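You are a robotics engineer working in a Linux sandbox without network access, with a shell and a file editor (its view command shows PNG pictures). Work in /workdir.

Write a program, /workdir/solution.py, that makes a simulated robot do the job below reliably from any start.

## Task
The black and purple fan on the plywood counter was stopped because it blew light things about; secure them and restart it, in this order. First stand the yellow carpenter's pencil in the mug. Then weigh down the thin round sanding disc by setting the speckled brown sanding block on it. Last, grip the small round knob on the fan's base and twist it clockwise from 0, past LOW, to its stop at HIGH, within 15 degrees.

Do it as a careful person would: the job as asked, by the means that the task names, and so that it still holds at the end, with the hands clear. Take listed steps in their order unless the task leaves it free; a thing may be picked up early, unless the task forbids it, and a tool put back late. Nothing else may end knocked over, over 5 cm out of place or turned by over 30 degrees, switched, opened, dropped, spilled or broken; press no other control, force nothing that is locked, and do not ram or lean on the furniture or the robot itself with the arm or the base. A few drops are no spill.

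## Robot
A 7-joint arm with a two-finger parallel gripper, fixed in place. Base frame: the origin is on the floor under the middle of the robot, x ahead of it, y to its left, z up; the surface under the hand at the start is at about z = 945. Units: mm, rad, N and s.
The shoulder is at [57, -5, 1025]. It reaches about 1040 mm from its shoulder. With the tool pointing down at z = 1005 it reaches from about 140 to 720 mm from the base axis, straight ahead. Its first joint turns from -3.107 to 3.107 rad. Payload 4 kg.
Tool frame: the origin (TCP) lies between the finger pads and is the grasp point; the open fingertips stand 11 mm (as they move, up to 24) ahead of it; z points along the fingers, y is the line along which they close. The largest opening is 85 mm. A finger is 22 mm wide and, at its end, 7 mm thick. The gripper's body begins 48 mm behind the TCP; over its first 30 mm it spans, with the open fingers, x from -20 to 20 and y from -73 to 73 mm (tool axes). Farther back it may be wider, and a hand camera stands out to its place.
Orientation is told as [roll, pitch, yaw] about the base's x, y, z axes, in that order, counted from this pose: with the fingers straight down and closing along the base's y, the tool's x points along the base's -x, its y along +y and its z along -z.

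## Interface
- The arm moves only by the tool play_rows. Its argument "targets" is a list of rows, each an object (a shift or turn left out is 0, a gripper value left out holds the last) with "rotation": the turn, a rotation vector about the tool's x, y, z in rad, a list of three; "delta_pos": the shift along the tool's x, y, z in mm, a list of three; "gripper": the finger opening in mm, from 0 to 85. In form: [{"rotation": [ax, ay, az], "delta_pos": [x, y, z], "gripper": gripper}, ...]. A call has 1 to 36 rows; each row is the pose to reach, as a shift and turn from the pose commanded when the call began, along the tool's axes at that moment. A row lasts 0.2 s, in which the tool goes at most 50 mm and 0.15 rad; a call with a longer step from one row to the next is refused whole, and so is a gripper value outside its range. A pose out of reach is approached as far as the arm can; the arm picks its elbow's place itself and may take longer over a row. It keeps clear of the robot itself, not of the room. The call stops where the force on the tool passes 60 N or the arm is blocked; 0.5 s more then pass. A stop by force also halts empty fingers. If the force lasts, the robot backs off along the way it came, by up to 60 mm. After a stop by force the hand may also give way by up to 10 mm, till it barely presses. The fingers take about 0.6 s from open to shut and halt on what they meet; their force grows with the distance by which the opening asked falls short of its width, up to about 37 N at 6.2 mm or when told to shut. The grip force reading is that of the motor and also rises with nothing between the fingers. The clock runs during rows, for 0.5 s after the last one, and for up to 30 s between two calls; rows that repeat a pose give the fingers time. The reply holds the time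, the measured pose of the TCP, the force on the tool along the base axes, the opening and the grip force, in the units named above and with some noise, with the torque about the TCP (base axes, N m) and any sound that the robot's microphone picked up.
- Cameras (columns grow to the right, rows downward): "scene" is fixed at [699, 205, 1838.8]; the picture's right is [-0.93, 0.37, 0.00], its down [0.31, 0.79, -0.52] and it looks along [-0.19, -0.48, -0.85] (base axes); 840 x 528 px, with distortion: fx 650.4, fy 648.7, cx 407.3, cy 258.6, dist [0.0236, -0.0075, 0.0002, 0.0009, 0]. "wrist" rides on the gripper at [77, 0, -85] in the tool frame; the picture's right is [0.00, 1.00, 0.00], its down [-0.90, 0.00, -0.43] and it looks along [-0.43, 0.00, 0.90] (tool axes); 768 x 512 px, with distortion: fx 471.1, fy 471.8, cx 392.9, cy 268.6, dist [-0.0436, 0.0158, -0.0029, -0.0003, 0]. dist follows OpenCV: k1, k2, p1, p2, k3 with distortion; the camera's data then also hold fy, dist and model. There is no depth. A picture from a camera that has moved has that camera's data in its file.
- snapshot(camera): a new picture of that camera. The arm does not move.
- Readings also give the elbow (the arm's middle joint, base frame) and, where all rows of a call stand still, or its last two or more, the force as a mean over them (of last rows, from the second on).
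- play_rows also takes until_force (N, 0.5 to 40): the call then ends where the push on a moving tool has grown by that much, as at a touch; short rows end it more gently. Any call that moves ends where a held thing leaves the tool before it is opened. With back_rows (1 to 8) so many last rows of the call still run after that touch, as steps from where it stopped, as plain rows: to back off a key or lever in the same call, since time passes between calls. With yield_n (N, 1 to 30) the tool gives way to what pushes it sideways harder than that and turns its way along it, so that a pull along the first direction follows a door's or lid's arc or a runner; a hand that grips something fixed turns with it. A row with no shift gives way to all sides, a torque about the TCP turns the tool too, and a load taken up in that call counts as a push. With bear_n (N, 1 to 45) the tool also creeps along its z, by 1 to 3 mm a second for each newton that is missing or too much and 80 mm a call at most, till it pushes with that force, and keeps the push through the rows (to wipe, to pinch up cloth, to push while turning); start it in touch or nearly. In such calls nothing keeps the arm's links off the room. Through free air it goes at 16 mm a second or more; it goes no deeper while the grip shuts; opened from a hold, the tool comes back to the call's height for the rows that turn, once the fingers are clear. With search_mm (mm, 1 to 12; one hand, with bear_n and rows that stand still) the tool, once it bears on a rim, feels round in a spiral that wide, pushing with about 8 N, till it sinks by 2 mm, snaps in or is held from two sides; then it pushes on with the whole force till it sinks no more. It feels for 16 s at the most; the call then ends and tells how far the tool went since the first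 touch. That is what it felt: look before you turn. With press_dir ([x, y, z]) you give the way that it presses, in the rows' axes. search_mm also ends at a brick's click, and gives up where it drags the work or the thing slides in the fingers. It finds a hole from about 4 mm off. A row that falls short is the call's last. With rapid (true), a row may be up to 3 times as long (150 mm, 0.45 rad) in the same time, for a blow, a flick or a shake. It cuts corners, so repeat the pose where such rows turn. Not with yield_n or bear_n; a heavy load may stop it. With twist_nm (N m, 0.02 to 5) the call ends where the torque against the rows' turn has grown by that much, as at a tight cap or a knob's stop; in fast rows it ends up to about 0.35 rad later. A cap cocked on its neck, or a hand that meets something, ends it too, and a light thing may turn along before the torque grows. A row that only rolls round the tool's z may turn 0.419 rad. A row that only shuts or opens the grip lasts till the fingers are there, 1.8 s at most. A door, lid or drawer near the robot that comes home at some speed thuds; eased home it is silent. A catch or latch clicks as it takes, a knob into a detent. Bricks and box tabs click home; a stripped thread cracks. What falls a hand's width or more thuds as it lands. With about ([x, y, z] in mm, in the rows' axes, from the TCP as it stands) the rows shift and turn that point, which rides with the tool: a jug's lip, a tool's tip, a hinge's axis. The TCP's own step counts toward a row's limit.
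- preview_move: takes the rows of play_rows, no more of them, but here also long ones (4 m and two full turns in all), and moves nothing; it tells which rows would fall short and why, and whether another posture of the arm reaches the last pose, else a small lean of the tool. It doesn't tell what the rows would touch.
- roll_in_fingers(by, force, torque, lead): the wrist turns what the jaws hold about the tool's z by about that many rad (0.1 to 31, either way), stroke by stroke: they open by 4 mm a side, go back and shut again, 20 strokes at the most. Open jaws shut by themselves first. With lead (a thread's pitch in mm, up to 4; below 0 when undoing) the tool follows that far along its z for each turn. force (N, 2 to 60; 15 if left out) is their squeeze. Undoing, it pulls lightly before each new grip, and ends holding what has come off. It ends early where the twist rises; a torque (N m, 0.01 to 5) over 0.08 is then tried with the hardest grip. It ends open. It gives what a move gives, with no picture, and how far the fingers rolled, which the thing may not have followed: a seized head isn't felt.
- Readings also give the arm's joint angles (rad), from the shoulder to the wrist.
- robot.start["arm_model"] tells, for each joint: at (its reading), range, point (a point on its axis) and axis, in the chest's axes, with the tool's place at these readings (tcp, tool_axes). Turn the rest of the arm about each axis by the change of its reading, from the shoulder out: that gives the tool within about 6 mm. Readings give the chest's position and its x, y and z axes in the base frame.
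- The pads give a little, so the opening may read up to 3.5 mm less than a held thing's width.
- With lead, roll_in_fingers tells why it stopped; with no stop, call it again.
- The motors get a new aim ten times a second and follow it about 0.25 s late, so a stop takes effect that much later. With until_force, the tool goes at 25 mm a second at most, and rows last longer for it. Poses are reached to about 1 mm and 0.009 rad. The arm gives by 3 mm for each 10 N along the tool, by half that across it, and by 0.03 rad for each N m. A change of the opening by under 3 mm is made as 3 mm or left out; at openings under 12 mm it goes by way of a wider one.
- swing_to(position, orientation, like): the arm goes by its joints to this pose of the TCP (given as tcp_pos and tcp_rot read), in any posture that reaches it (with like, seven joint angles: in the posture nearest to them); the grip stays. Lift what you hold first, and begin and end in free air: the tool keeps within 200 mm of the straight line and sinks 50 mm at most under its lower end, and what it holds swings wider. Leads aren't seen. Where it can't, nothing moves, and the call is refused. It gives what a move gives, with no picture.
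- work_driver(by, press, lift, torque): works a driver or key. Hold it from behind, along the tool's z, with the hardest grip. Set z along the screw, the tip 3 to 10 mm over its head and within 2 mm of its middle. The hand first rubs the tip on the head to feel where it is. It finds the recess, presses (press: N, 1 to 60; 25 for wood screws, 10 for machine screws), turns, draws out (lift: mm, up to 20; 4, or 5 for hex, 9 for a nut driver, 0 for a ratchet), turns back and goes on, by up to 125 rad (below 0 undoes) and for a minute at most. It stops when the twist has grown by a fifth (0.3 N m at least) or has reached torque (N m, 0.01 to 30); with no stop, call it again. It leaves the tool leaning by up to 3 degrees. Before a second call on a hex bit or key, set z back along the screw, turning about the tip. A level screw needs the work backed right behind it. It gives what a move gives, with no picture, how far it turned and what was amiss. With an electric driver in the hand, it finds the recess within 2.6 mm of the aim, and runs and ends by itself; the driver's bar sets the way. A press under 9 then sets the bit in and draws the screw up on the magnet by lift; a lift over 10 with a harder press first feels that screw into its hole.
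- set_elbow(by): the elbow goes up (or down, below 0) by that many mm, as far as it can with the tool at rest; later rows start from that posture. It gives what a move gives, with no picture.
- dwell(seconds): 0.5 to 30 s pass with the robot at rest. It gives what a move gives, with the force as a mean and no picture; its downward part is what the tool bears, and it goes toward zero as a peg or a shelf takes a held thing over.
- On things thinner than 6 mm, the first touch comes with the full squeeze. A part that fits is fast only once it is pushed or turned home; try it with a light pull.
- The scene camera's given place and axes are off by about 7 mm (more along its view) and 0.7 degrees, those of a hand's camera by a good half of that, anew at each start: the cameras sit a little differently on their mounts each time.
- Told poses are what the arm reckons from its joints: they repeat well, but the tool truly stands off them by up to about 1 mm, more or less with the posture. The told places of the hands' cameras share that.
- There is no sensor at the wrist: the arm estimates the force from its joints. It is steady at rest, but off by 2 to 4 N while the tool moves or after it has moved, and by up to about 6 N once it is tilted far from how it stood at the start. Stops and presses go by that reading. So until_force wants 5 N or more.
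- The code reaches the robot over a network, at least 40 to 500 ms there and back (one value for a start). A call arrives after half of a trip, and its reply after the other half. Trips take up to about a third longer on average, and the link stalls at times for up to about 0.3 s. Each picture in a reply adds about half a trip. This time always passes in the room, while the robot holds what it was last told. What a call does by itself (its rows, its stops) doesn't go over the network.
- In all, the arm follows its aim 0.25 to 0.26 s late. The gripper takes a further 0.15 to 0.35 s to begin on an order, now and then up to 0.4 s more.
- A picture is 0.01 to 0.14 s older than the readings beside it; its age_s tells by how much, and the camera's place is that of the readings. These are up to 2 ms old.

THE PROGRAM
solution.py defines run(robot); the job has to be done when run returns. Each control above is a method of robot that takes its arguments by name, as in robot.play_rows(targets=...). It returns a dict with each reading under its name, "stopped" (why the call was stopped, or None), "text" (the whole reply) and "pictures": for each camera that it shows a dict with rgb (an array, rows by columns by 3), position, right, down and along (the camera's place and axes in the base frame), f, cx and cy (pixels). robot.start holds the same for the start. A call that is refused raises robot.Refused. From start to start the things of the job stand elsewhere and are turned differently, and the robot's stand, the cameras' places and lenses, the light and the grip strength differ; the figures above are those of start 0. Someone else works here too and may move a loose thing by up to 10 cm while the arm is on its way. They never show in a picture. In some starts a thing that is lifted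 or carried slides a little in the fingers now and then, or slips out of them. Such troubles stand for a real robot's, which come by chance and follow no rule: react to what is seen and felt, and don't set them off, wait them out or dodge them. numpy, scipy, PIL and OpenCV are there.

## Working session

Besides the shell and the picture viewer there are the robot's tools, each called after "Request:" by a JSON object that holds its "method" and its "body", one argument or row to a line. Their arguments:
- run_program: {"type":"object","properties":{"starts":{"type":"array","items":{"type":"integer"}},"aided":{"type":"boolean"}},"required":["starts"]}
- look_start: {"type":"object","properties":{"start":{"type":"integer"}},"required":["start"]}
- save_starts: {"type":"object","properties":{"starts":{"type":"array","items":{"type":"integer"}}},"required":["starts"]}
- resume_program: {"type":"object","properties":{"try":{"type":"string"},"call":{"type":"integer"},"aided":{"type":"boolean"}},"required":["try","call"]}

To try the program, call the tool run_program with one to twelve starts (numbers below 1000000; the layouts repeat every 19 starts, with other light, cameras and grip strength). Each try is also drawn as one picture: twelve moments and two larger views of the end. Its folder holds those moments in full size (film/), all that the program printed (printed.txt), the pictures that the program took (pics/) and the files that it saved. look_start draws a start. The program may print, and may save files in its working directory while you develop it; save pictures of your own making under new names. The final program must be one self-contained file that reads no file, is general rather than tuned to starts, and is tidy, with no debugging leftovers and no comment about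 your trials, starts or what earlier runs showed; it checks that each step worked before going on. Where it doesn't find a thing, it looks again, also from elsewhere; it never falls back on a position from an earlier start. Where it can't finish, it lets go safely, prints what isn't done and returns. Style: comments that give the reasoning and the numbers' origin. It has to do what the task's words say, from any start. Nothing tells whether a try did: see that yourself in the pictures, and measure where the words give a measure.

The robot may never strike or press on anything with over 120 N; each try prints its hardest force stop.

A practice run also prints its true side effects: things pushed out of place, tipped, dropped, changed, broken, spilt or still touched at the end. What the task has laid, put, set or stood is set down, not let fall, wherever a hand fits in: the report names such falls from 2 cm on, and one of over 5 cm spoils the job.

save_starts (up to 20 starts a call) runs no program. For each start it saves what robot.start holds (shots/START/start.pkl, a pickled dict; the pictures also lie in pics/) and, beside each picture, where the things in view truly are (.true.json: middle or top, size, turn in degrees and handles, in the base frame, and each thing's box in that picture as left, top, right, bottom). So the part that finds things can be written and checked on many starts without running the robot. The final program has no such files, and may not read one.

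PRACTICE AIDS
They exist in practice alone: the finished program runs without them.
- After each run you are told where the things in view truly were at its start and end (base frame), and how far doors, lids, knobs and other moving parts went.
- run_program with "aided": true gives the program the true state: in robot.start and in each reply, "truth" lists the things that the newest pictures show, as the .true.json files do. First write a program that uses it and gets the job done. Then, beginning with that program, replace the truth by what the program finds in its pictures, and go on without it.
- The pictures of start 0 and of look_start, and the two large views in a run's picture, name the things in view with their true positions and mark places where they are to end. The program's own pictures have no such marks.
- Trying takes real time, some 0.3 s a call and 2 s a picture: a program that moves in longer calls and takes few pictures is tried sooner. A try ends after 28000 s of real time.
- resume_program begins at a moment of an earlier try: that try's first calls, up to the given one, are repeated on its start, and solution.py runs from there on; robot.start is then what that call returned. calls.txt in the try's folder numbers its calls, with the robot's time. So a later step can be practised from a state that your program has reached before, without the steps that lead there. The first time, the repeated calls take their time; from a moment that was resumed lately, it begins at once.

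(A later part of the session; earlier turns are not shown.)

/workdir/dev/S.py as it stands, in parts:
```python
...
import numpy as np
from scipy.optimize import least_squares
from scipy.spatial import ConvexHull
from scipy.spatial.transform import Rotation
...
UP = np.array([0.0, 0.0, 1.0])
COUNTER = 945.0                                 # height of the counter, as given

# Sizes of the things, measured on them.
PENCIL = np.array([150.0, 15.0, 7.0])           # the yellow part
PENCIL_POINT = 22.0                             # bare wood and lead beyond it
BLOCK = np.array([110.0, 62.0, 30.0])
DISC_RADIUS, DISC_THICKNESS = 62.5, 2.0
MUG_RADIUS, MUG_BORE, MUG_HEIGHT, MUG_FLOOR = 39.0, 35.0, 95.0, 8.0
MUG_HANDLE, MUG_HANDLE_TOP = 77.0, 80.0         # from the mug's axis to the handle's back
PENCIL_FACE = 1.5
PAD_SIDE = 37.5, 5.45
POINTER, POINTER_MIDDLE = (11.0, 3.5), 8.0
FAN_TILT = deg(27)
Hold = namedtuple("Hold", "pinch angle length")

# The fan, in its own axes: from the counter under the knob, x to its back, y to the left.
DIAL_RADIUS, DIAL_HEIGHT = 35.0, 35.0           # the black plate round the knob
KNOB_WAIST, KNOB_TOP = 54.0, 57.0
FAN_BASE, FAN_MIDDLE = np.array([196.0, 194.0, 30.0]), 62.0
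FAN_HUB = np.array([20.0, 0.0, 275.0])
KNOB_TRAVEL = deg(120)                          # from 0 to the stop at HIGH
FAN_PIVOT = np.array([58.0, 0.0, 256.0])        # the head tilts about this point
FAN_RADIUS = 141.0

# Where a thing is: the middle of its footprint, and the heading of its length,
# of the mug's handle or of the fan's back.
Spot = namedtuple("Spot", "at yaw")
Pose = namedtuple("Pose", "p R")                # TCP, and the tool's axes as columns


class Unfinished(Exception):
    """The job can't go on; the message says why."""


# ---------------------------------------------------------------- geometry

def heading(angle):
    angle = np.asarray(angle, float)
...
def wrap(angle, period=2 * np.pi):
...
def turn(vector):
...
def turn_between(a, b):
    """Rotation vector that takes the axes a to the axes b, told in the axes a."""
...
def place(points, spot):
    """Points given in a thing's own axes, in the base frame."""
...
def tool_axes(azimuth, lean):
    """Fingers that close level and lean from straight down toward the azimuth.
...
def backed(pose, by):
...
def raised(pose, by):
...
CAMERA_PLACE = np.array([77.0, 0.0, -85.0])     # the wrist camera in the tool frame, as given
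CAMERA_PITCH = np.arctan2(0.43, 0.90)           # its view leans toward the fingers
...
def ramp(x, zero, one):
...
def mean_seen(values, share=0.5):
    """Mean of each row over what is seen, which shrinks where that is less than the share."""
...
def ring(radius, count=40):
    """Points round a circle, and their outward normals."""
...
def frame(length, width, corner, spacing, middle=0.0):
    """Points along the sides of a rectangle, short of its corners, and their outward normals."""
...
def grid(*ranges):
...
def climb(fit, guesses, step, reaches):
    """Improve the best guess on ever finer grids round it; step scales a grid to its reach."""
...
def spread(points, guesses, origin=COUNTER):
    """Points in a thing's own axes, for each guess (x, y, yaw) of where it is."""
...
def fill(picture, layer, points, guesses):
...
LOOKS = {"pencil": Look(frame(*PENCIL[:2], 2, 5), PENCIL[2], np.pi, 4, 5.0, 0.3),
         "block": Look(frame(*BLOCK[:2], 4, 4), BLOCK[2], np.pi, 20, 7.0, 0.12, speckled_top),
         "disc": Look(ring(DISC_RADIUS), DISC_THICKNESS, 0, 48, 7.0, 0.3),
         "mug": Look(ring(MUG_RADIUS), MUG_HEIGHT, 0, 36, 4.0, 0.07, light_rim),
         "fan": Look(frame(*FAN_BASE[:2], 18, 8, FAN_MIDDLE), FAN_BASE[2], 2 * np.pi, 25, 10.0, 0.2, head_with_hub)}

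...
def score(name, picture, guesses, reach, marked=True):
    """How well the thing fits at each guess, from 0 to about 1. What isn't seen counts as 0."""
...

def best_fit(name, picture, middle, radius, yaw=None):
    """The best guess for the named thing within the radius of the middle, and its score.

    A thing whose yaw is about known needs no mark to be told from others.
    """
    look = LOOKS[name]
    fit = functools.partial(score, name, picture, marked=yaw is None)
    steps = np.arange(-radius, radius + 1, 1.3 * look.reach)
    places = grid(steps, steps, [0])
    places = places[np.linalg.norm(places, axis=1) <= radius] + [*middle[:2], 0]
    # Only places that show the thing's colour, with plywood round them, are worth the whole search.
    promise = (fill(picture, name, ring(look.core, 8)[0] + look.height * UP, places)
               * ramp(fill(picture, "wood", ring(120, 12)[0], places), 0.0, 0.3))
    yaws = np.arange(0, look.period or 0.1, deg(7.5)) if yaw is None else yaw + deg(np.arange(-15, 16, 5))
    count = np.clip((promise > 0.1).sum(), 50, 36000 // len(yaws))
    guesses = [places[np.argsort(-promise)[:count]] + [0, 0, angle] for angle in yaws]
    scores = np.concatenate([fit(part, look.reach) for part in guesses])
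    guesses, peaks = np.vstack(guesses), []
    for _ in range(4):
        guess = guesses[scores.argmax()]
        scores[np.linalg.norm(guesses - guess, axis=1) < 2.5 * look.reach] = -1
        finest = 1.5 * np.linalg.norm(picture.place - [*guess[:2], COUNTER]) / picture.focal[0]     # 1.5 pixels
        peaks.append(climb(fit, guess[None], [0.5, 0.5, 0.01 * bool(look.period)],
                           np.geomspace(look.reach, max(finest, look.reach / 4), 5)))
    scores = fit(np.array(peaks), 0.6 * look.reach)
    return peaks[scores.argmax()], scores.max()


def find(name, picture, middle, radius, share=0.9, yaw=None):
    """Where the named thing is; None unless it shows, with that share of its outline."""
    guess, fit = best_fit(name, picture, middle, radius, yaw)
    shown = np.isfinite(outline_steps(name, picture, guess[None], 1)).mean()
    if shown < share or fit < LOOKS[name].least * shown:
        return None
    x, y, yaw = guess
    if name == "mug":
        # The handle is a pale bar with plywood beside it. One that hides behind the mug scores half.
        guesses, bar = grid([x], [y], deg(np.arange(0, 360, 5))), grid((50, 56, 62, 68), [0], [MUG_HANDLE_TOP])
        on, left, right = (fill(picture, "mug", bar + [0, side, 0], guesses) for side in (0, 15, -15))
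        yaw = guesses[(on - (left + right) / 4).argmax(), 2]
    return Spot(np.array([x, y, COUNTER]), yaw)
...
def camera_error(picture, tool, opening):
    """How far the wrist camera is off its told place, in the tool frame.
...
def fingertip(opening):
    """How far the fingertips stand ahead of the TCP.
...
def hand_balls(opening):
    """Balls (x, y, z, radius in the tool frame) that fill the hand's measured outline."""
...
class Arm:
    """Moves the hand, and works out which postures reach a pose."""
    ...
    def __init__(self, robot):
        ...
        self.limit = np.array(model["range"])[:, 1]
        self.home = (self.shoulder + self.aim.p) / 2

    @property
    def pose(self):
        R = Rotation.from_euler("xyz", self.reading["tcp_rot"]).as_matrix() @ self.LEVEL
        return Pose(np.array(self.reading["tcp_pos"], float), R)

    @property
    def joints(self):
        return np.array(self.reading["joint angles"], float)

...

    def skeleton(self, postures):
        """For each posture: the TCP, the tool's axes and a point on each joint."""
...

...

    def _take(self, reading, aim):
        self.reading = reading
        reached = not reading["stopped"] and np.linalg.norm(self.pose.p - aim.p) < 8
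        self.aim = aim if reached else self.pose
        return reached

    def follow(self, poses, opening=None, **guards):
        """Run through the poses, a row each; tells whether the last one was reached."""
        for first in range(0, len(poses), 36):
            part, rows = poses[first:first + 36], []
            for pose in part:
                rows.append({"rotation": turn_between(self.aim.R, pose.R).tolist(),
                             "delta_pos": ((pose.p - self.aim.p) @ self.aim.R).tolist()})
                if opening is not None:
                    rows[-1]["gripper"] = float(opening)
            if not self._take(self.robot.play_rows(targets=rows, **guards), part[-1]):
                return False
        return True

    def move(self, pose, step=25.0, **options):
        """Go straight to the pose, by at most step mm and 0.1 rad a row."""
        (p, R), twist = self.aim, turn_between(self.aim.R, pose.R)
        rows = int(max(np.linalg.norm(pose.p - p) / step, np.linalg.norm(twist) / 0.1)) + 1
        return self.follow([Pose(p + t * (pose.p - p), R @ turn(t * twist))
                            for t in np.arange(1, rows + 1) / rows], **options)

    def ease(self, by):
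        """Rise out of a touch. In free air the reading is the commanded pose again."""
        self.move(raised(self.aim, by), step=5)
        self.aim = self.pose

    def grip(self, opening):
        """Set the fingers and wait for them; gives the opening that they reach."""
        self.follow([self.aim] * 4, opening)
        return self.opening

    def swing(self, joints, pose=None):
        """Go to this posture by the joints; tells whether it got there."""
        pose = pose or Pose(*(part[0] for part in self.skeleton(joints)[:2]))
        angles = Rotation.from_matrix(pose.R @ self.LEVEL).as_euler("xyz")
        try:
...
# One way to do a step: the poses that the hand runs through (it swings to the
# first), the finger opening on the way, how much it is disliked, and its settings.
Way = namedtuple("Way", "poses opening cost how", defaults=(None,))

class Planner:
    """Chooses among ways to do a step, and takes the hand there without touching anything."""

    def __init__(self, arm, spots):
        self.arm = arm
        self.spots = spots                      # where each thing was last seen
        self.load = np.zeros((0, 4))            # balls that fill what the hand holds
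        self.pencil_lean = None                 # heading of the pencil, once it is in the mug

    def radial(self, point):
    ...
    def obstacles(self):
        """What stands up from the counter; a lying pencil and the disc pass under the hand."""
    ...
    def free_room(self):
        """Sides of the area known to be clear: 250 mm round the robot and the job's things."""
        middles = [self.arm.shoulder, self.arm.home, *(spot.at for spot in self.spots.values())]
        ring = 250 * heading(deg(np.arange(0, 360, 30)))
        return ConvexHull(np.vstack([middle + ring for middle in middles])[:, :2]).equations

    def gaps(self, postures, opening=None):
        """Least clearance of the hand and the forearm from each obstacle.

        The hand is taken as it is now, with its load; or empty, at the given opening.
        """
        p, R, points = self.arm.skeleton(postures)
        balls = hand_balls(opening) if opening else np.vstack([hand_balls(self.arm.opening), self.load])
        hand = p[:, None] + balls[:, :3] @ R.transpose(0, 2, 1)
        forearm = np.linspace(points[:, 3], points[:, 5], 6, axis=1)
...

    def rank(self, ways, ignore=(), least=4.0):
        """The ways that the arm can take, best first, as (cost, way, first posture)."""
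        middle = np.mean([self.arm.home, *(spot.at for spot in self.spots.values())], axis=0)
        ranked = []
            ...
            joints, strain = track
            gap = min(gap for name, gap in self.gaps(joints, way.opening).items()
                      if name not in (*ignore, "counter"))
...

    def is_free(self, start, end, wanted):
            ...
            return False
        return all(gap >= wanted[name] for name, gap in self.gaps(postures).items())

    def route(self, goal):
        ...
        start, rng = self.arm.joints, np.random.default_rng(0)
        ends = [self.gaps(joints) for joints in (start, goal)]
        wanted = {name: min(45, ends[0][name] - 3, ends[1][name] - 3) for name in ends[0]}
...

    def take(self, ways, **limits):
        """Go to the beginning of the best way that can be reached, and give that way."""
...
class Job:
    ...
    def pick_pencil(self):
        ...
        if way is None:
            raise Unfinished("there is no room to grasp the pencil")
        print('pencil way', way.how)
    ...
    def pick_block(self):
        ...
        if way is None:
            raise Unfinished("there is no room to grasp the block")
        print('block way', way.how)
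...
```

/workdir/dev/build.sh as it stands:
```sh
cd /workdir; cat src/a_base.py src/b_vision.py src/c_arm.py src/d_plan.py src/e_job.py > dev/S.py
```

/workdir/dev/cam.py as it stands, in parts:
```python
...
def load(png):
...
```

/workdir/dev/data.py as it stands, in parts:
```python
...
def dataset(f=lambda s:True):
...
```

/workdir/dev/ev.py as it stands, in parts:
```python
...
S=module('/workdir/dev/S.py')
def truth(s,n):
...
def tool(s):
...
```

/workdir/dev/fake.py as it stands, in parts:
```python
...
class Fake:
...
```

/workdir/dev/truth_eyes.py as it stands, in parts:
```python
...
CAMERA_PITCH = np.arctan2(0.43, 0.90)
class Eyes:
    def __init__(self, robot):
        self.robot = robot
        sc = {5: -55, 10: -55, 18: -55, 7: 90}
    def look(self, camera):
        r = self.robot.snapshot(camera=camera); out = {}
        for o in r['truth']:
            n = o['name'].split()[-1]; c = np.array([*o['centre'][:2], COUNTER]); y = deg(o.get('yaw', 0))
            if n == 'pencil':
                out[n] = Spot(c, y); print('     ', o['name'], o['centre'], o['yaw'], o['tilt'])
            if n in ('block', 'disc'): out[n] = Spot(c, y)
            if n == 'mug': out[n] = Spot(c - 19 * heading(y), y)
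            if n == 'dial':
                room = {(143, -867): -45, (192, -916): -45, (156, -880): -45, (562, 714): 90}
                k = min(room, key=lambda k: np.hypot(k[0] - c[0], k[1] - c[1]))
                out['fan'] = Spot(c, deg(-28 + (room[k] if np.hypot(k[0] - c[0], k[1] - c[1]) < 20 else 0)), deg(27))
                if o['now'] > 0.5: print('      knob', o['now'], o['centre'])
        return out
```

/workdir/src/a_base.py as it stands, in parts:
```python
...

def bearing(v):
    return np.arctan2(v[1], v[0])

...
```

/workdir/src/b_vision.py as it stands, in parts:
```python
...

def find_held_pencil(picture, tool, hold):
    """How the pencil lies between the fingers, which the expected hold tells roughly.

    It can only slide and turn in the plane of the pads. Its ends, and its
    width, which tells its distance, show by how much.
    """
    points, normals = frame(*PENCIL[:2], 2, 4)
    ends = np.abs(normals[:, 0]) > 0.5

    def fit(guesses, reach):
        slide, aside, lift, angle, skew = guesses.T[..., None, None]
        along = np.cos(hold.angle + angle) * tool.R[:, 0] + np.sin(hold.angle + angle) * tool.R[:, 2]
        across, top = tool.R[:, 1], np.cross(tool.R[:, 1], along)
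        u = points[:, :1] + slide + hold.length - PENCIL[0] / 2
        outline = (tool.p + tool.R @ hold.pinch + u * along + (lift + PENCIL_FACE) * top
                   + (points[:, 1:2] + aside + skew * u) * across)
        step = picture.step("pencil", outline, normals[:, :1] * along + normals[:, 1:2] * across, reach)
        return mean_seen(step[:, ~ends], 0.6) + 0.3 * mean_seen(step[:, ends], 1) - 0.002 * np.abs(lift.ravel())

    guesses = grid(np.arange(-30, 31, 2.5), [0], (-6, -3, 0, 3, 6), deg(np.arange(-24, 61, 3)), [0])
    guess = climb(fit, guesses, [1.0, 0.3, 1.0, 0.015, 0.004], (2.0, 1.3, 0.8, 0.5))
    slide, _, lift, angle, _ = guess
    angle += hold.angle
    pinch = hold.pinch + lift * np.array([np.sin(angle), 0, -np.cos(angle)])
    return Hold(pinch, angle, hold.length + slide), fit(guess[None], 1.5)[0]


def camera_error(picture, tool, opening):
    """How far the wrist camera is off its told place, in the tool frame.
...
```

View /workdir/dev/m1.png

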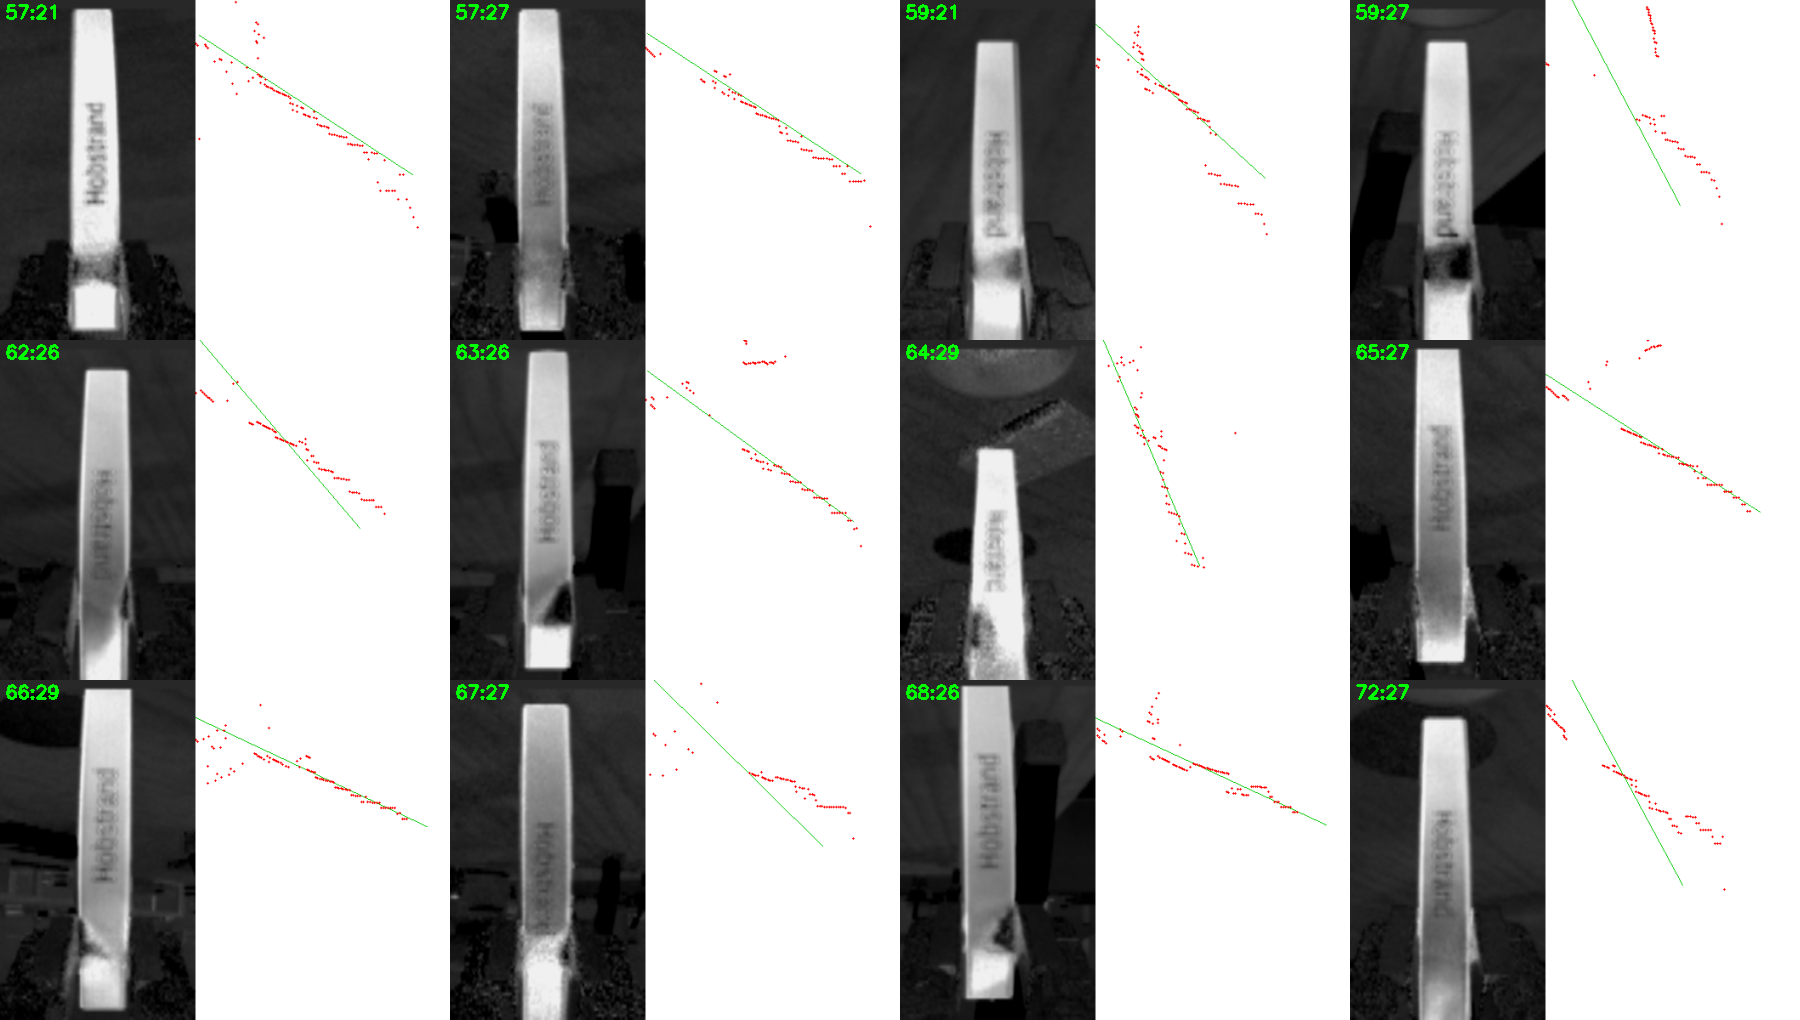

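```bash
cd /workdir && python - <<'E'
s=open('src/b_vision.py').read()
a=s.index('def find_held_pencil'); b=s.index('def camera_error')
s=s[:a]+'''def find_held_pencil(picture, tool, hold):
    """How the pencil now lies between the fingers; None if it doesn't show.

    It can only slide and turn in the plane of the pads. In each row of the
    picture its apparent width tells how far it is from the camera.
    """
    camera = (picture.place - tool.p) @ tool.R
    rays = pad_direction(deg(np.arange(122, 84, -0.25)))        # from the fingertips to the picture's top
    across = np.linspace(-14, 14, 281)                          # at 100 mm from the camera
    rows = 100 * rays[:, None] + np.outer(across - 0.7 * camera[1], [0, 1, 0])
    green = picture.read("green", picture.place + rows @ tool.R.T)
    yellow = np.median(green[:, np.abs(across) < 3], axis=1) > 0.25
    if yellow.sum() < 25:
        return None
    slope = np.gradient(np.nan_to_num(green[yellow]), axis=1)
    width = (across[np.where(across > 2, slope, 0).argmin(axis=1)]
             - across[np.where(across < -2, slope, 0).argmax(axis=1)])
    start = camera * [1, 0, 1] - hold.pinch
    points = start + rays[yellow] * (100 * PENCIL[1] / np.maximum(width, 1))[:, None]
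    angle = np.median(np.arctan2(points[:, 2], points[:, 0])[len(points) // 3:])
    last = rays[yellow][-1]
    length = np.cross(start, last)[1] / np.cross(pad_direction(angle), last)[1]
    cut_off = np.isnan(green[yellow.nonzero()[0][-1]:][:4, len(across) // 2]).any()
    return Hold(hold.pinch, angle, max(length, hold.length) if cut_off else length)


'''+s[b:]
open('src/b_vision.py','w').write(s)
s=open('src/a_base.py').read()
s=s.replace('''def bearing(v):''','''def pad_direction(angle):
    """A direction in the plane of the pads, counted from the tool's x toward its z."""
    return heading(angle)[..., [0, 2, 1]]


def bearing(v):''')
open('src/a_base.py','w').write(s)
E
sh dev/build.sh; cat > dev/e4.py <<'E'
from ev import *
np.set_printoptions(precision=1,suppress=True,linewidth=200)
lean={'t3':25,'57':33,'58':42,'59':42,'62':33,'63':33,'64':50,'65':33,'66':25,'67':25,'68':25,'71':33,'72':42}
for s in dataset(lambda s:s['cam']=='wrist' and s['run'][0]=='0' and 'pencil' in s['seen'] and 10<s['w']<20):
    o=s['T']['pencil']; l=np.radians(lean[s['run'][-2:]]); c=(o['centre']-s['p'])@s['R']
    H=S.Hold(np.array([-11,0,24])+2.5*np.array([np.sin(l),0,-np.cos(l)]),l,128)
    y,t=np.radians([o['yaw'],o['tilt']]); A=[k*np.array([np.cos(y)*np.cos(t),np.sin(y)*np.cos(t),m*np.sin(t)])@s['R'] for k in(1,-1) for m in(1,-1)]
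    a=max(A,key=lambda a:a@(c-H.pinch)); ang=np.arctan2(a[2],a[0]); P=wrist(s,False)
    h=S.find_held_pencil(P,tool(s),H); print(s['run'][-2:]+':'+str(s['n']),end=' ')
    if h:
        d=h.pinch+h.length*S.pad_direction(h.angle)-(c+75*a); print(f'{np.degrees(ang):.0f} e{np.degrees(h.angle-ang):.0f} L{d@a:.0f} off{np.cross(a,d)[1]:.0f}',end=' ')
    m=truth(s,'mug'); tip=s['p']+s['R']@(c+75*a)
    if tip[2]<1030 and s['n']>24:
        P=S.Picture(s['pic'],P.place-s['pic']['position'],np.array([[*(s['p']+s['R']@(c+k*a)),8] for k in range(-70,75,8)]))
        for yaw in (None,0.):
            g,sc=S.best_fit('mug',P,m.at+[10,10,0],120,yaw); sh=np.isfinite(S.outline_steps('mug',P,g[None],1)).mean(); print(f'M{tip[2]-945:.0f} {np.linalg.norm(g[:2]-m.at[:2]):.0f} {sc/sh:.2f} {sh:.1f}',end=' ')
    print(end='| ')
E
export OMP_NUM_THREADS=1 OPENBLAS_NUM_THREADS=1; python dev/e4.py
```

```text
t3:18 25 e5 L7 off-12 | t3:20 29 e2 L7 off-4 | t3:23 29 e3 L16 off-6 | t3:25 M8 13 0.07 0.5 M8 93 0.27 0.4 | 57:21 33 e5 L10 off-11 | 57:23 33 e2 L6 off-5 | 57:27 33 e4 L10 off-8 | 57:30 33 e5 L3 off-10 M54 5 0.51 0.5 M54 4 0.61 0.5 | 57:32 32 e5 L-32 off-9 M29 6 0.41 0.5 M29 6 0.52 0.5 | 58:20 43 e-1 L3 off3 | 58:23 46 e0 L2 off-1 | 58:27 48 e2 L10 off-5 | 58:30 48 e4 L13 off-10 M51 3 0.60 0.5 M51 3 0.77 0.5 | 58:32 48 e5 L-11 off-10 M30 3 0.55 0.5 M30 3 0.67 0.6 | 59:21 42 e9 L22 off-20 | 59:23 42 e1 L4 off-2 | 59:27 42 e1 L7 off-2 | 59:30 42 e4 L38 off-10 M73 3 0.52 0.5 M73 3 0.63 0.5 | 59:32 42 e10 L-57 off-9 M8 3 0.25 0.6 M8 1 0.51 0.6 | 62:20 34 e0 L2 off1 | 62:22 33 e2 L5 off-2 | 62:26 36 e2 L6 off-4 | 62:29 36 e4 L23 off-8 M70 3 0.52 0.5 M70 2 0.68 0.5 | 62:31 36 e6 L-70 off-4 M8 5 0.25 0.5 M8 2 0.52 0.5 | 63:20 33 e2 L1 off-3 | 63:22 33 e3 L4 off-6 | 63:26 36 e2 L10 off-3 | 63:29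 36 e4 L6 off-9 M55 3 0.44 0.5 M55 3 0.62 0.5 | 63:31 35 e5 L-28 off-8 M30 3 0.38 0.5 M30 3 0.59 0.5 | 64:21 50 e1 L3 off-1 | 64:25 65 e6 L21 off-12 | 64:29 67 e3 L250 off-18 | 64:32 68 e1 L126 off-3 | 64:34 69 e-2 L100 off9 | 65:20 33 e1 L-0 off-2 | 65:23 33 e0 L1 off-0 | 65:27 33 e2 L1 off-2 | 65:30 33 e3 L1 off-6 M55 5 0.47 0.5 M55 5 0.64 0.5 | 65:32 33 e4 L-28 off-6 M29 5 0.42 0.5 M29 5 0.61 0.5 | 66:22 24 e3 L-1 off-7 | 66:25 25 e1 L0 off-2 | 66:29 25 e1 L-0 off-3 | 66:32 25 e2 L1 off-5 M54 3 0.46 0.5 M54 3 0.57 0.5 | 66:34 24 e4 L-43 off-6 M29 4 0.43 0.5 M29 3 0.59 0.5 | 67:20 25 e7 L10 off-15 | 67:23 26 e1 L4 off-3 | 67:27 25 e1 L5 off-2 | 67:30 25 e3 L6 off-6 M73 5 0.35 0.5 M73 27 0.29 0.5 | 67:32 M7 117 0.03 1.0 M7 17 0.19 0.7 | 68:20 25 e3 L0 off-7 | 68:22 25 e0 L-0 off0 | 68:26 25 e0 L0 off-1 | 68:29 25 e3 L0 off-7 M54 4 0.46 0.5 M54 4 0.70 0.5 | 68:31 24 e5 L-39 off-7 M29 4 0.42 0.5 M29 2 0.69 0.5 | 71:20 36 e8 L19 off-21 | 71:22 40 e-3 L-2 off7 | 72:20 42 e-0 L2 off-0 | 72:23 42 e-10 L-12 off17 | 72:27 42 e1 L8 off-2 | 72:30 42 e3 L36 off-7 M73 7 0.49 0.5 M73 6 0.61 0.5 | 72:32 42 e7 L-57 off-7 M7 8 0.36 0.5 M7 7 0.56 0.5 | 
```

```bash
cd /workdir && cp -r src src_draft && python - <<'E'
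# ---------- base
s=open('src/a_base.py').read()
a=s.index('# Sizes of the things'); b=s.index('# ---------------------------------------------------------------- geometry')
s=s[:a]+'''# Sizes of the things, measured on them.
PENCIL = np.array([150.0, 15.0, 7.0])           # the yellow part
PENCIL_POINT = 22.0                             # bare wood and lead beyond it, at one end
BLOCK = np.array([110.0, 62.0, 30.0])
DISC_RADIUS, DISC_THICKNESS = 62.5, 2.0
MUG_RADIUS, MUG_BORE, MUG_HEIGHT, MUG_FLOOR = 39.0, 35.0, 95.0, 8.0
MUG_HANDLE, MUG_HANDLE_TOP = 77.0, 80.0         # how far out the handle goes, and how high
PAD_SIDE = 37.5, 5.45                           # the light strip on the side of a finger's pad

# The fan, in its own axes: from the counter under the knob, x to its back, y to the left.
FAN_BASE, FAN_MIDDLE = np.array([196.0, 192.0, 30.0]), 62.0
FAN_PIVOT, FAN_HUB = np.array([58.0, 0.0, 256.0]), np.array([20.0, 0.0, 275.0])
FAN_RADIUS, FAN_TILT = 141.0, deg(27)           # the head leans back by this much
KNOB_WAIST, KNOB_TOP = 54.0, 57.0               # heights
POINTER, POINTER_MIDDLE = (11.0, 3.5), 8.0      # the white bar on the knob, and its way from the axis
POINTER_AT_HIGH = deg(-60)                      # it is at +60 degrees at 0, and at 0 at LOW

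# Where a thing is: the middle of its footprint, and the heading of its length,
# of the mug's handle or of the fan's back.
Spot = namedtuple("Spot", "at yaw")
Pose = namedtuple("Pose", "p R")                # TCP, and the tool's axes as columns
# The pencil in the tool frame: the point that is pinched, its direction in the
# plane of the pads, and its length from there to the far end of the yellow part.
Hold = namedtuple("Hold", "pinch angle length")


class Unfinished(Exception):
    """The job can't go on; the message says why."""


class Slipped(Exception):
    """What the hand held has left the fingers."""


'''+s[b:]
s=s.replace("from scipy.optimize import least_squares\n","")
open('src/a_base.py','w').write(s)

# ---------- vision
s=open('src/b_vision.py').read()
a=s.index('def best_fit'); b=s.index('def camera_error')
s=s[:a]+'''def best_fit(name, picture, middle, radius, yaw=None):
    """The best guess for the named thing within the radius of the middle, and its score.

    A thing whose yaw is about known needs no mark to be told from others.
    """
    look = LOOKS[name]
    fit = functools.partial(score, name, picture, marked=yaw is None)
    steps = np.arange(-radius, radius + 1, 1.3 * look.reach)
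    places = grid(steps, steps, [0])
    places = places[np.linalg.norm(places, axis=1) <= radius] + [*middle[:2], 0]
    # Only places that show the thing's colour, with plywood round them, are worth the whole search.
    promise = (fill(picture, name, ring(look.core, 8)[0] + look.height * UP, places)
               * ramp(fill(picture, "wood", ring(120, 12)[0], places), 0.0, 0.3))
    yaws = np.arange(0, look.period or 0.1, deg(7.5)) if yaw is None else yaw + deg(np.arange(-15, 16, 5))
    count = np.clip((promise > 0.1).sum(), 50, 48000 // len(yaws))
    guesses = [places[np.argsort(-promise)[:count]] + [0, 0, angle] for angle in yaws]
    scores = np.concatenate([fit(part, look.reach) for part in guesses])
    guesses, peaks = np.vstack(guesses), []
    for _ in range(4):
        guess = guesses[scores.argmax()]
        scores[np.linalg.norm(guesses - guess, axis=1) < 2.5 * look.reach] = -1
        pixel = np.linalg.norm(picture.place - [*guess[:2], COUNTER]) / picture.focal[0]
        reaches = np.geomspace(look.reach, max(1.5 * pixel, look.reach / 4), 5)
        peaks.append(climb(fit, guess[None], [0.5, 0.5, 0.01 * bool(look.period)], reaches))
    scores = fit(np.array(peaks), 0.6 * look.reach)
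    return peaks[scores.argmax()], scores.max()


def find(name, picture, middle, radius, share=0.9, yaw=None):
    """Where the named thing is; None unless it shows, with that share of its outline."""
    guess, fit = best_fit(name, picture, middle, radius, yaw)
    shown = np.isfinite(outline_steps(name, picture, guess[None], 1)).mean()
    if shown < share or fit < LOOKS[name].least * shown:
        return None
    x, y, yaw = guess
    if name == "mug":
        # The handle is a pale bar with plywood beside it. One that hides behind the mug scores half.
        guesses, bar = grid([x], [y], deg(np.arange(0, 360, 5))), grid((50, 56, 62, 68), [0], [MUG_HANDLE_TOP])
        on, left, right = (fill(picture, "mug", bar + [0, side, 0], guesses) for side in (0, 15, -15))
        yaw = guesses[(on - (left + right) / 4).argmax(), 2]
    return Spot(np.array([x, y, COUNTER]), yaw)


def find_pointer(picture, fan):
    """The knob's axis and the heading of the white bar on its top; None if that doesn't show."""
    points, normals = frame(*POINTER, 1.0, 1.2, POINTER_MIDDLE)
    ends = np.abs(normals[:, 0]) > 0.5

    def fit(guesses, reach):
        outline = spread(points + KNOB_TOP * UP, guesses), spread(normals, guesses * [0, 0, 1], 0)
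        step = np.tanh(picture.step("light", *outline, reach))
        return 0.7 * mean_seen(step[:, ~ends], 1) + 0.3 * mean_seen(step[:, ends], 1)

    near = np.arange(-12, 12.1, 1.0)
    guesses = grid(near, near, deg(np.arange(-78, 79, 6))) + [*fan.at[:2], fan.yaw]
    guess = climb(fit, guesses, [0.4, 0.4, 0.04], (1.6, 1.2, 0.9))
    return Spot(np.array([*guess[:2], COUNTER]), guess[2]) if fit(guess[None], 1.4)[0] > 0.65 else None


def find_standing_pencil(picture, mug):
    """The heading of a pencil that leans from inside the mug over its rim; None if there is none."""
    guesses, scores = grid([mug.at[0]], [mug.at[1]], deg(np.arange(0, 360, 4))), 0
    for slope in deg([50, 58, 66, 74]):
        inside, above = (fill(picture, "pencil", np.outer(np.arange(first, last, 4), pad_direction(slope))
                              + [MUG_BORE - 3, 0, MUG_HEIGHT], guesses) for first, last in ((-40, -10), (0, 30)))
        scores = np.maximum(scores, np.sqrt(inside * above))
    return bearing((scores > 0.8 * scores.max()) @ heading(guesses[:, 2])) if scores.max() > 0.55 else None


def find_held_pencil(picture, tool, hold, width):
    """How the pencil now lies between the fingers; None if it doesn't show.

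    It can only slide and turn in the plane of the pads. In each row of the
    picture its apparent width tells how far it is from the camera.
    """
    camera = (picture.place - tool.p) @ tool.R
    rays = pad_direction(deg(np.arange(122, 84, -0.25)))        # from the fingertips to the picture's top
    across = np.linspace(-14, 14, 281)                          # at 100 mm from the camera
    rows = picture.place + (100 * rays[:, None] + np.outer(across - 0.7 * camera[1], [0, 1, 0])) @ tool.R.T
    green, middle = picture.read("green", rows), np.abs(across) < 3
    slope = np.gradient(np.nan_to_num(green), axis=1)
    apparent = (across[np.where(across > 2, slope, 0).argmin(axis=1)]
                - across[np.where(across < -2, slope, 0).argmax(axis=1)])
    start = camera * [1, 0, 1] - hold.pinch
    points = start + rays * (100 * width / np.maximum(apparent, 1))[:, None]
    yellow = np.flatnonzero(np.median(picture.read("pencil", rows)[:, middle], axis=1) > 0.3)
    if len(yellow) < 20:
        return None
    angle = np.median(np.arctan2(points[:, 2], points[:, 0])[yellow[len(yellow) // 3:]])
    on_line = yellow[np.abs(np.cross(points[yellow], pad_direction(angle))[:, 1]) < 12]
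    if len(on_line) < 15:
        return None
    length = np.median(points[on_line[-5:]] @ pad_direction(angle)) + 2
    cut_off = np.isnan(green[on_line[-1]:][:6, middle]).any()
    return Hold(hold.pinch, angle, max(length, hold.length) if cut_off else length)


'''+s[b:]
s=s.rstrip()+'''


class Eyes:
    """Takes the pictures, and learns where the wrist camera really sits."""

    def __init__(self, robot, arm):
        self.robot, self.arm = robot, arm
        camera, tool = self.camera_pose(robot.start["pictures"]["wrist"]), arm.pose
        self.mount = Pose((camera.p - tool.p) @ tool.R, tool.R.T @ camera.R)
        self.errors = []

    @staticmethod
    def camera_pose(data):
        return Pose(np.array(data["position"]), np.array([data["right"], data["down"], data["along"]]).T)

    def snap(self, camera):
        return self.robot.snapshot(camera=camera)["pictures"][camera]

    def wrist(self, hide=True):
        """A new picture from the hand, by default with the hand and its load blanked; and the tool's pose."""
        data = self.snap("wrist")
        camera = self.camera_pose(data)
        R = camera.R @ self.mount.R.T
        tool = Pose(camera.p - R @ self.mount.p, R)
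        if len(self.errors) < 5 and not self.arm.holds:
            self.errors.append(camera_error(Picture(data), tool, self.arm.opening))
        balls = self.arm.balls() if hide else np.zeros((0, 4))
        hidden = np.c_[tool.p + balls[:, :3] @ R.T, balls[:, 3]]
        return Picture(data, R @ np.median(self.errors, axis=0), hidden), tool


'''
s=s.replace("FAN_BASE[2], 2 * np.pi, 25","FAN_BASE[2], 2 * np.pi, 25")
open('src/b_vision.py','w').write(s)

# ---------- arm
s=open('src/c_arm.py').read()
s=s.replace('''        self.home = (self.shoulder + self.aim.p) / 2
''','''        self.load = np.zeros((0, 4))            # balls that fill what the hand holds
''')
s=s.replace('''    def skeleton(self, postures):''','''    @property
    def holds(self):
        return len(self.load) > 0

    def balls(self):
        return np.vstack([hand_balls(self.opening), self.load])

    def skeleton(self, postures):''')
a=s.index('    def _take')
s=s[:a]+'''    def _take(self, reading, aim):
        self.reading = reading
        reached = not reading["stopped"] and np.linalg.norm(self.pose.p - aim.p) < 8
        self.aim = aim if reached else self.pose
        if self.holds and (self.opening < 4 or "left the tool" in str(reading["stopped"])):
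            self.load = self.load[:0]
            raise Slipped
        return reached

    def follow(self, poses, opening=None, **guards):
        """Run through the poses, a row each; tells whether the last one was reached."""
        for first in range(0, len(poses), 36):
            part, rows = poses[first:first + 36], []
            for pose in part:
                rows.append({"rotation": turn_between(self.aim.R, pose.R).tolist(),
                             "delta_pos": ((pose.p - self.aim.p) @ self.aim.R).tolist()})
                if opening is not None:
                    rows[-1]["gripper"] = float(opening)
            if not self._take(self.robot.play_rows(targets=rows, **guards), part[-1]):
                return False
        return True

    def move(self, pose, step=25.0, **guards):
        """Go straight to the pose, by at most step mm a row; a turn counts 250 mm for each rad."""
        (p, R), twist = self.aim, turn_between(self.aim.R, pose.R)
        rows = int(max(np.linalg.norm(pose.p - p), 250 * np.linalg.norm(twist)) / step) + 1
        return self.follow([Pose(p + t * (pose.p - p), R @ turn(t * twist))
                            for t in np.arange(1, rows + 1) / rows], **guards)

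    def ease(self, by):
        """Rise out of a touch. In free air the reading is the commanded pose again."""
        self.move(raised(self.aim, by), step=5)
        self.aim = self.pose

    def touch(self, pose, force):
        """Go down toward the pose till something bears; tells whether it did.

        The force is only an estimate, so a stop counts once it comes twice at the same place.
        """
        last = np.inf
        for _ in range(4):
            if self.move(pose, step=2.5, until_force=force):
                return False
            if abs(self.pose.p[2] - last) < 3:
                break
            last = self.pose.p[2]
            self.ease(4)
        return True

    def grip(self, opening):
        """Set the fingers and wait for them; gives the opening that they reach."""
        if opening:
            self.load = self.load[:0]
        self.follow([self.aim] * 4, opening)
        return self.opening

    def swing(self, joints, pose=None):
        """Go to this posture by the joints; tells whether it got there."""
        pose = pose or Pose(*(part[0] for part in self.skeleton(joints)[:2]))
        angles = Rotation.from_matrix(pose.R @ self.LEVEL).as_euler("xyz")
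        try:
            return self._take(self.robot.swing_to(position=pose.p.tolist(), orientation=angles.tolist(),
                                                  like=joints.tolist()), pose)
        except self.robot.Refused:
            # Trace the same path by rows. All joints together turn by 0.1 rad a row at most, and
            # those at the shoulder by half that, which keeps within a row's limits at full reach.
            change = np.abs(joints - self.joints)
            count = int((change.sum() + 1.5 * change[:4].sum()) / 0.1) + 3
            path = [Pose(*pair) for pair in zip(*self.skeleton(np.linspace(self.joints, joints, count))[:2])]
            return self.follow(path[1:-1] + [pose]) and np.abs(joints - self.joints).max() < 1


'''
open('src/c_arm.py','w').write(s)

# ---------- planner
s=open('src/d_plan.py').read()
s=s.replace('''first), the finger opening on the way, how much it is disliked, and its settings.
Way = namedtuple("Way", "poses opening cost how", defaults=(None,))''','''first), the balls that fill it on the way, how much it is disliked, and its settings.
Way = namedtuple("Way", "poses balls cost how", defaults=(0.0, None))''')
s=s.replace('''    def __init__(self, arm, spots):
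        self.arm = arm
        self.spots = spots                      # where each thing was last seen
        self.load = np.zeros((0, 4))            # balls that fill what the hand holds
''','''    def __init__(self, arm, spots, middle):
        self.arm = arm
        self.spots = spots                      # where each thing was last seen
        self.middle = middle                    # of the loose things, roughly
        self.home = (arm.shoulder + arm.pose.p) / 2
''')
s=s.replace("middles = [self.arm.shoulder, self.arm.home, *(spot.at for spot in self.spots.values())]\n        ring = 250 * heading(deg(np.arange(0, 360, 30)))\n        return ConvexHull(np.vstack([middle + ring for middle in middles])[:, :2]).equations",
"middles = [self.arm.shoulder, self.home, self.middle, *(spot.at for spot in self.spots.values())]\n        return ConvexHull(np.vstack([middle + ring(250, 12)[0] for middle in middles])[:, :2]).equations")
s=s.replace('''    def gaps(self, postures, opening=None):
        """Least clearance of the hand and the forearm from each obstacle.

        The hand is taken as it is now, with its load; or empty, at the given opening.
        """
        p, R, points = self.arm.skeleton(postures)
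        balls = hand_balls(opening) if opening else np.vstack([hand_balls(self.arm.opening), self.load])
''','''    def gaps(self, postures, balls):
        """Least clearance of the hand, filled by these balls, and the forearm from each obstacle."""
        p, R, points = self.arm.skeleton(postures)
''')
s=s.replace("np.mean([self.arm.home, *(spot.at for spot in self.spots.values())], axis=0)","np.mean([self.home, *(spot.at for spot in self.spots.values())], axis=0)")
s=s.replace("self.gaps(joints, way.opening)","self.gaps(joints, way.balls)")
s=s.replace("in self.gaps(postures).items())","in self.gaps(postures, self.arm.balls()).items())")
s=s.replace("ends = [self.gaps(joints) for joints in (start, goal)]","ends = [self.gaps(joints, self.arm.balls()) for joints in (start, goal)]")
open('src/d_plan.py','w').write(s.rstrip()+'\n\n\n')
E
cat > src/e_job.py <<'E'
# ---------------------------------------------------------------- the job

LOOSE = ("pencil", "mug", "block", "disc")
TRIES = 6       # for each step, and so for each time that its thing is moved or slips
TOUCH = 6.0     # N; the force estimate is up to 4 N off while the arm moves
BUMP = 10.0     # N; ends an approach that meets something
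SEARCH = 150.0  # a thing may be moved by 100 mm, and a look from afar may be 50 mm off
PINCH = 32.0    # from the pencil's end: the fingers stay over the rim when it stands in the mug


def apart(one, other):
    return np.linalg.norm(one.at - other.at)


class Job:
    """The three steps, each with an attempt and a check."""

    def __init__(self, robot):
        self.arm = Arm(robot)
        self.eyes = Eyes(robot, self.arm)
        self.spots = {}
        self.plan = Planner(self.arm, self.spots, self.middle_of_things())
        self.carried = self.origin = None       # what was picked up last, and the way to it
        self.hold = self.pointer = None         # how the pencil is held; the knob's heading

    def insist(self, is_done, attempt):
        for _ in range(TRIES):
            if is_done():
                return
            try:
                attempt()
            except Slipped:
                self.spots[self.carried] = Spot(np.append(self.arm.pose.p[:2], COUNTER), 0.0)
                self.arm.grip(85)
                self.arm.move(raised(self.arm.aim, 40), step=10, until_force=BUMP)
        if not is_done():
            raise Unfinished(f"{TRIES} attempts have failed")

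    def put_back(self):
        """Set what the hand holds down where it was picked up."""
        arm, grasp = self.arm, self.origin.poses[-1]
        if not self.plan.take([Way([raised(grasp, 80)], arm.balls())], least=0):
            arm.move(raised(grasp, 80), step=5, until_force=BUMP)
        arm.touch(raised(grasp, -8), TOUCH)
        arm.grip(min(85, arm.opening + 22))
        arm.move(self.origin.poses[0], step=10)
        self.spots[self.carried] = Spot(np.append(grasp.p[:2], COUNTER), bearing(grasp.R[:, 0]))

    def withdraw(self):
        """Let go of whatever is held, and take the hand clear of everything."""
        try:
            if self.arm.holds:
                self.put_back()
        except Slipped:
            print(f"The {self.carried} has slipped from the fingers.")
        self.plan.take([self.overview(0, lean) for lean in deg([30, 50])])

    # ------------------------------------------------------------ looking

    def middle_of_things(self):
        """Where to begin looking: among the loose things in the scene camera's picture."""
        for _ in range(3):
            picture = Picture(self.eyes.snap("scene"))
            found = [find(name, picture, self.arm.shoulder, 1000, share=0.6) for name in LOOSE]
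            places = [spot.at for spot in found if spot]
            if len(places) > 1:
                return np.median(places, axis=0)
        return np.append(self.arm.pose.p[:2], COUNTER)

    def overview(self, swivel, lean):
        """A pose that passes over the fan wherever that stands; its top is 400 mm above the counter."""
        toward = self.plan.radial(self.plan.middle)
        out = min(480, np.linalg.norm((self.plan.middle - self.arm.shoulder)[:2]) + 30)
        at = np.append(self.arm.shoulder[:2], COUNTER + 435) + out * heading(toward)
        return Way([Pose(at, tool_axes(toward + swivel, lean))], self.arm.balls())

    def survey(self, names):
        """Find these things anywhere in reach, turning the camera till all have shown."""
        missing = set(names)
        for swivel, lean in deg([(0, 62), (0, 30), (-35, 55), (35, 55), (-60, 35), (60, 35), (0, 5)]):
            if self.plan.take([self.overview(swivel, lean)]):
                picture, _ = self.eyes.wrist()
                found = {name: find(name, picture, self.arm.shoulder, 1050) for name in missing}
                self.spots.update({name: spot for name, spot in found.items() if spot})
                missing = {name for name in missing if found[name] is None}
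            if not missing:
                return
        raise Unfinished(f"the {' and the '.join(sorted(missing))} could not be found")

    def view(self, point, azimuth, tilt, distance, side=0.0):
        """The pose from which the wrist camera shows the point just above the fingers."""
        sight, R = tool_axes(azimuth, tilt)[:, 2], tool_axes(azimuth, tilt + CAMERA_PITCH - 0.1)
        return Pose(point - distance * (sight + side * R[:, 1]) - R @ CAMERA_PLACE, R)

    def views(self, name, distance):
        """Ways to look at a loose thing from above, past any load, or at the fan from its front."""
        spot, balls = self.spots[name], self.arm.balls()
        if name == "fan":
            return [Way([self.view(spot.at + KNOB_TOP * UP, spot.yaw + swivel, tilt, distance + 50)], balls, abs(swivel))
                    for swivel, tilt in grid((0, 0.3, -0.3, 0.6, -0.6), (0.7, 0.85, 1.0))]
        sides = (0.45, -0.45) if self.arm.holds else (0,)
        return [Way([self.view(spot.at, self.plan.radial(spot.at) + swivel, tilt, distance, side)], balls,
                    abs(tilt) + 0.3 * abs(swivel))
                for swivel, tilt, side in grid(np.linspace(-1.8, 1.8, 7), (0, 0.25, -0.25, 0.5, 0.75), sides)]

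    def see(self, name, picture, share=0.9):
        """Measure a thing near where it was last; None if the picture doesn't show it there."""
        last, period = self.spots[name], LOOKS[name].period
        spot = find(name, picture, last.at, SEARCH, share, last.yaw if name == "fan" else None)
        if spot and period:
            spot = Spot(spot.at, last.yaw + wrap(spot.yaw - last.yaw, period))
        return spot

    def is_at(self, name, within, share):
        """Whether a new picture shows the thing within so many mm of where it was last."""
        spot = self.see(name, self.eyes.wrist()[0], share)
        return spot is not None and apart(spot, self.spots[name]) < within

    def inspect(self, name):
        """Measure a thing from a good place, and give that picture. If it is gone, search anew."""
        for distance in (330, 450, 330, 400, 450, 330):
            if not self.plan.take(self.views(name, distance), least=35):
                continue
            picture, _ = self.eyes.wrist()
            last, spot = self.spots[name], self.see(name, picture)
            if spot is None:
                if distance == 450:
                    self.survey([name])
                continue
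            self.spots[name] = spot
            for other in set(self.plan.obstacles()) & {"mug", "block"} - {name}:
                seen = self.see(other, picture)             # an obstacle may have been moved too
                if seen and apart(seen, self.spots[other]) > 40:
                    self.spots[other] = seen
            if apart(spot, last) < 60:                      # else it is seen too much from the side
                return picture
        raise Unfinished(f"there is no good view of the {name}")

    def look_around(self):
        """Find everything, and measure what the hand has to keep clear of."""
        self.survey(LOOKS)
        self.see_pointer(self.inspect("fan"))
        self.inspect("block")

    def close_in(self, name, way, grasp):
        """Look at a thing from the start of the way, and fit the way to it; None if it has moved."""
        spot = self.see(name, self.eyes.wrist()[0], share=0.7)
        if spot is None:
            return None
        last, self.spots[name] = self.spots[name], spot
        if apart(spot, last) > 12 or abs(spot.yaw - last.yaw) > deg(8):
            return None
        way = grasp(spot, *way.how)
        return way if self.arm.move(way.poses[0]) else None

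    # ------------------------------------------------------------ the pencil

    def pencil_stands(self):
        picture = self.inspect("mug")
        self.plan.pencil_lean = find_standing_pencil(picture, self.spots["mug"])
        return self.plan.pencil_lean is not None

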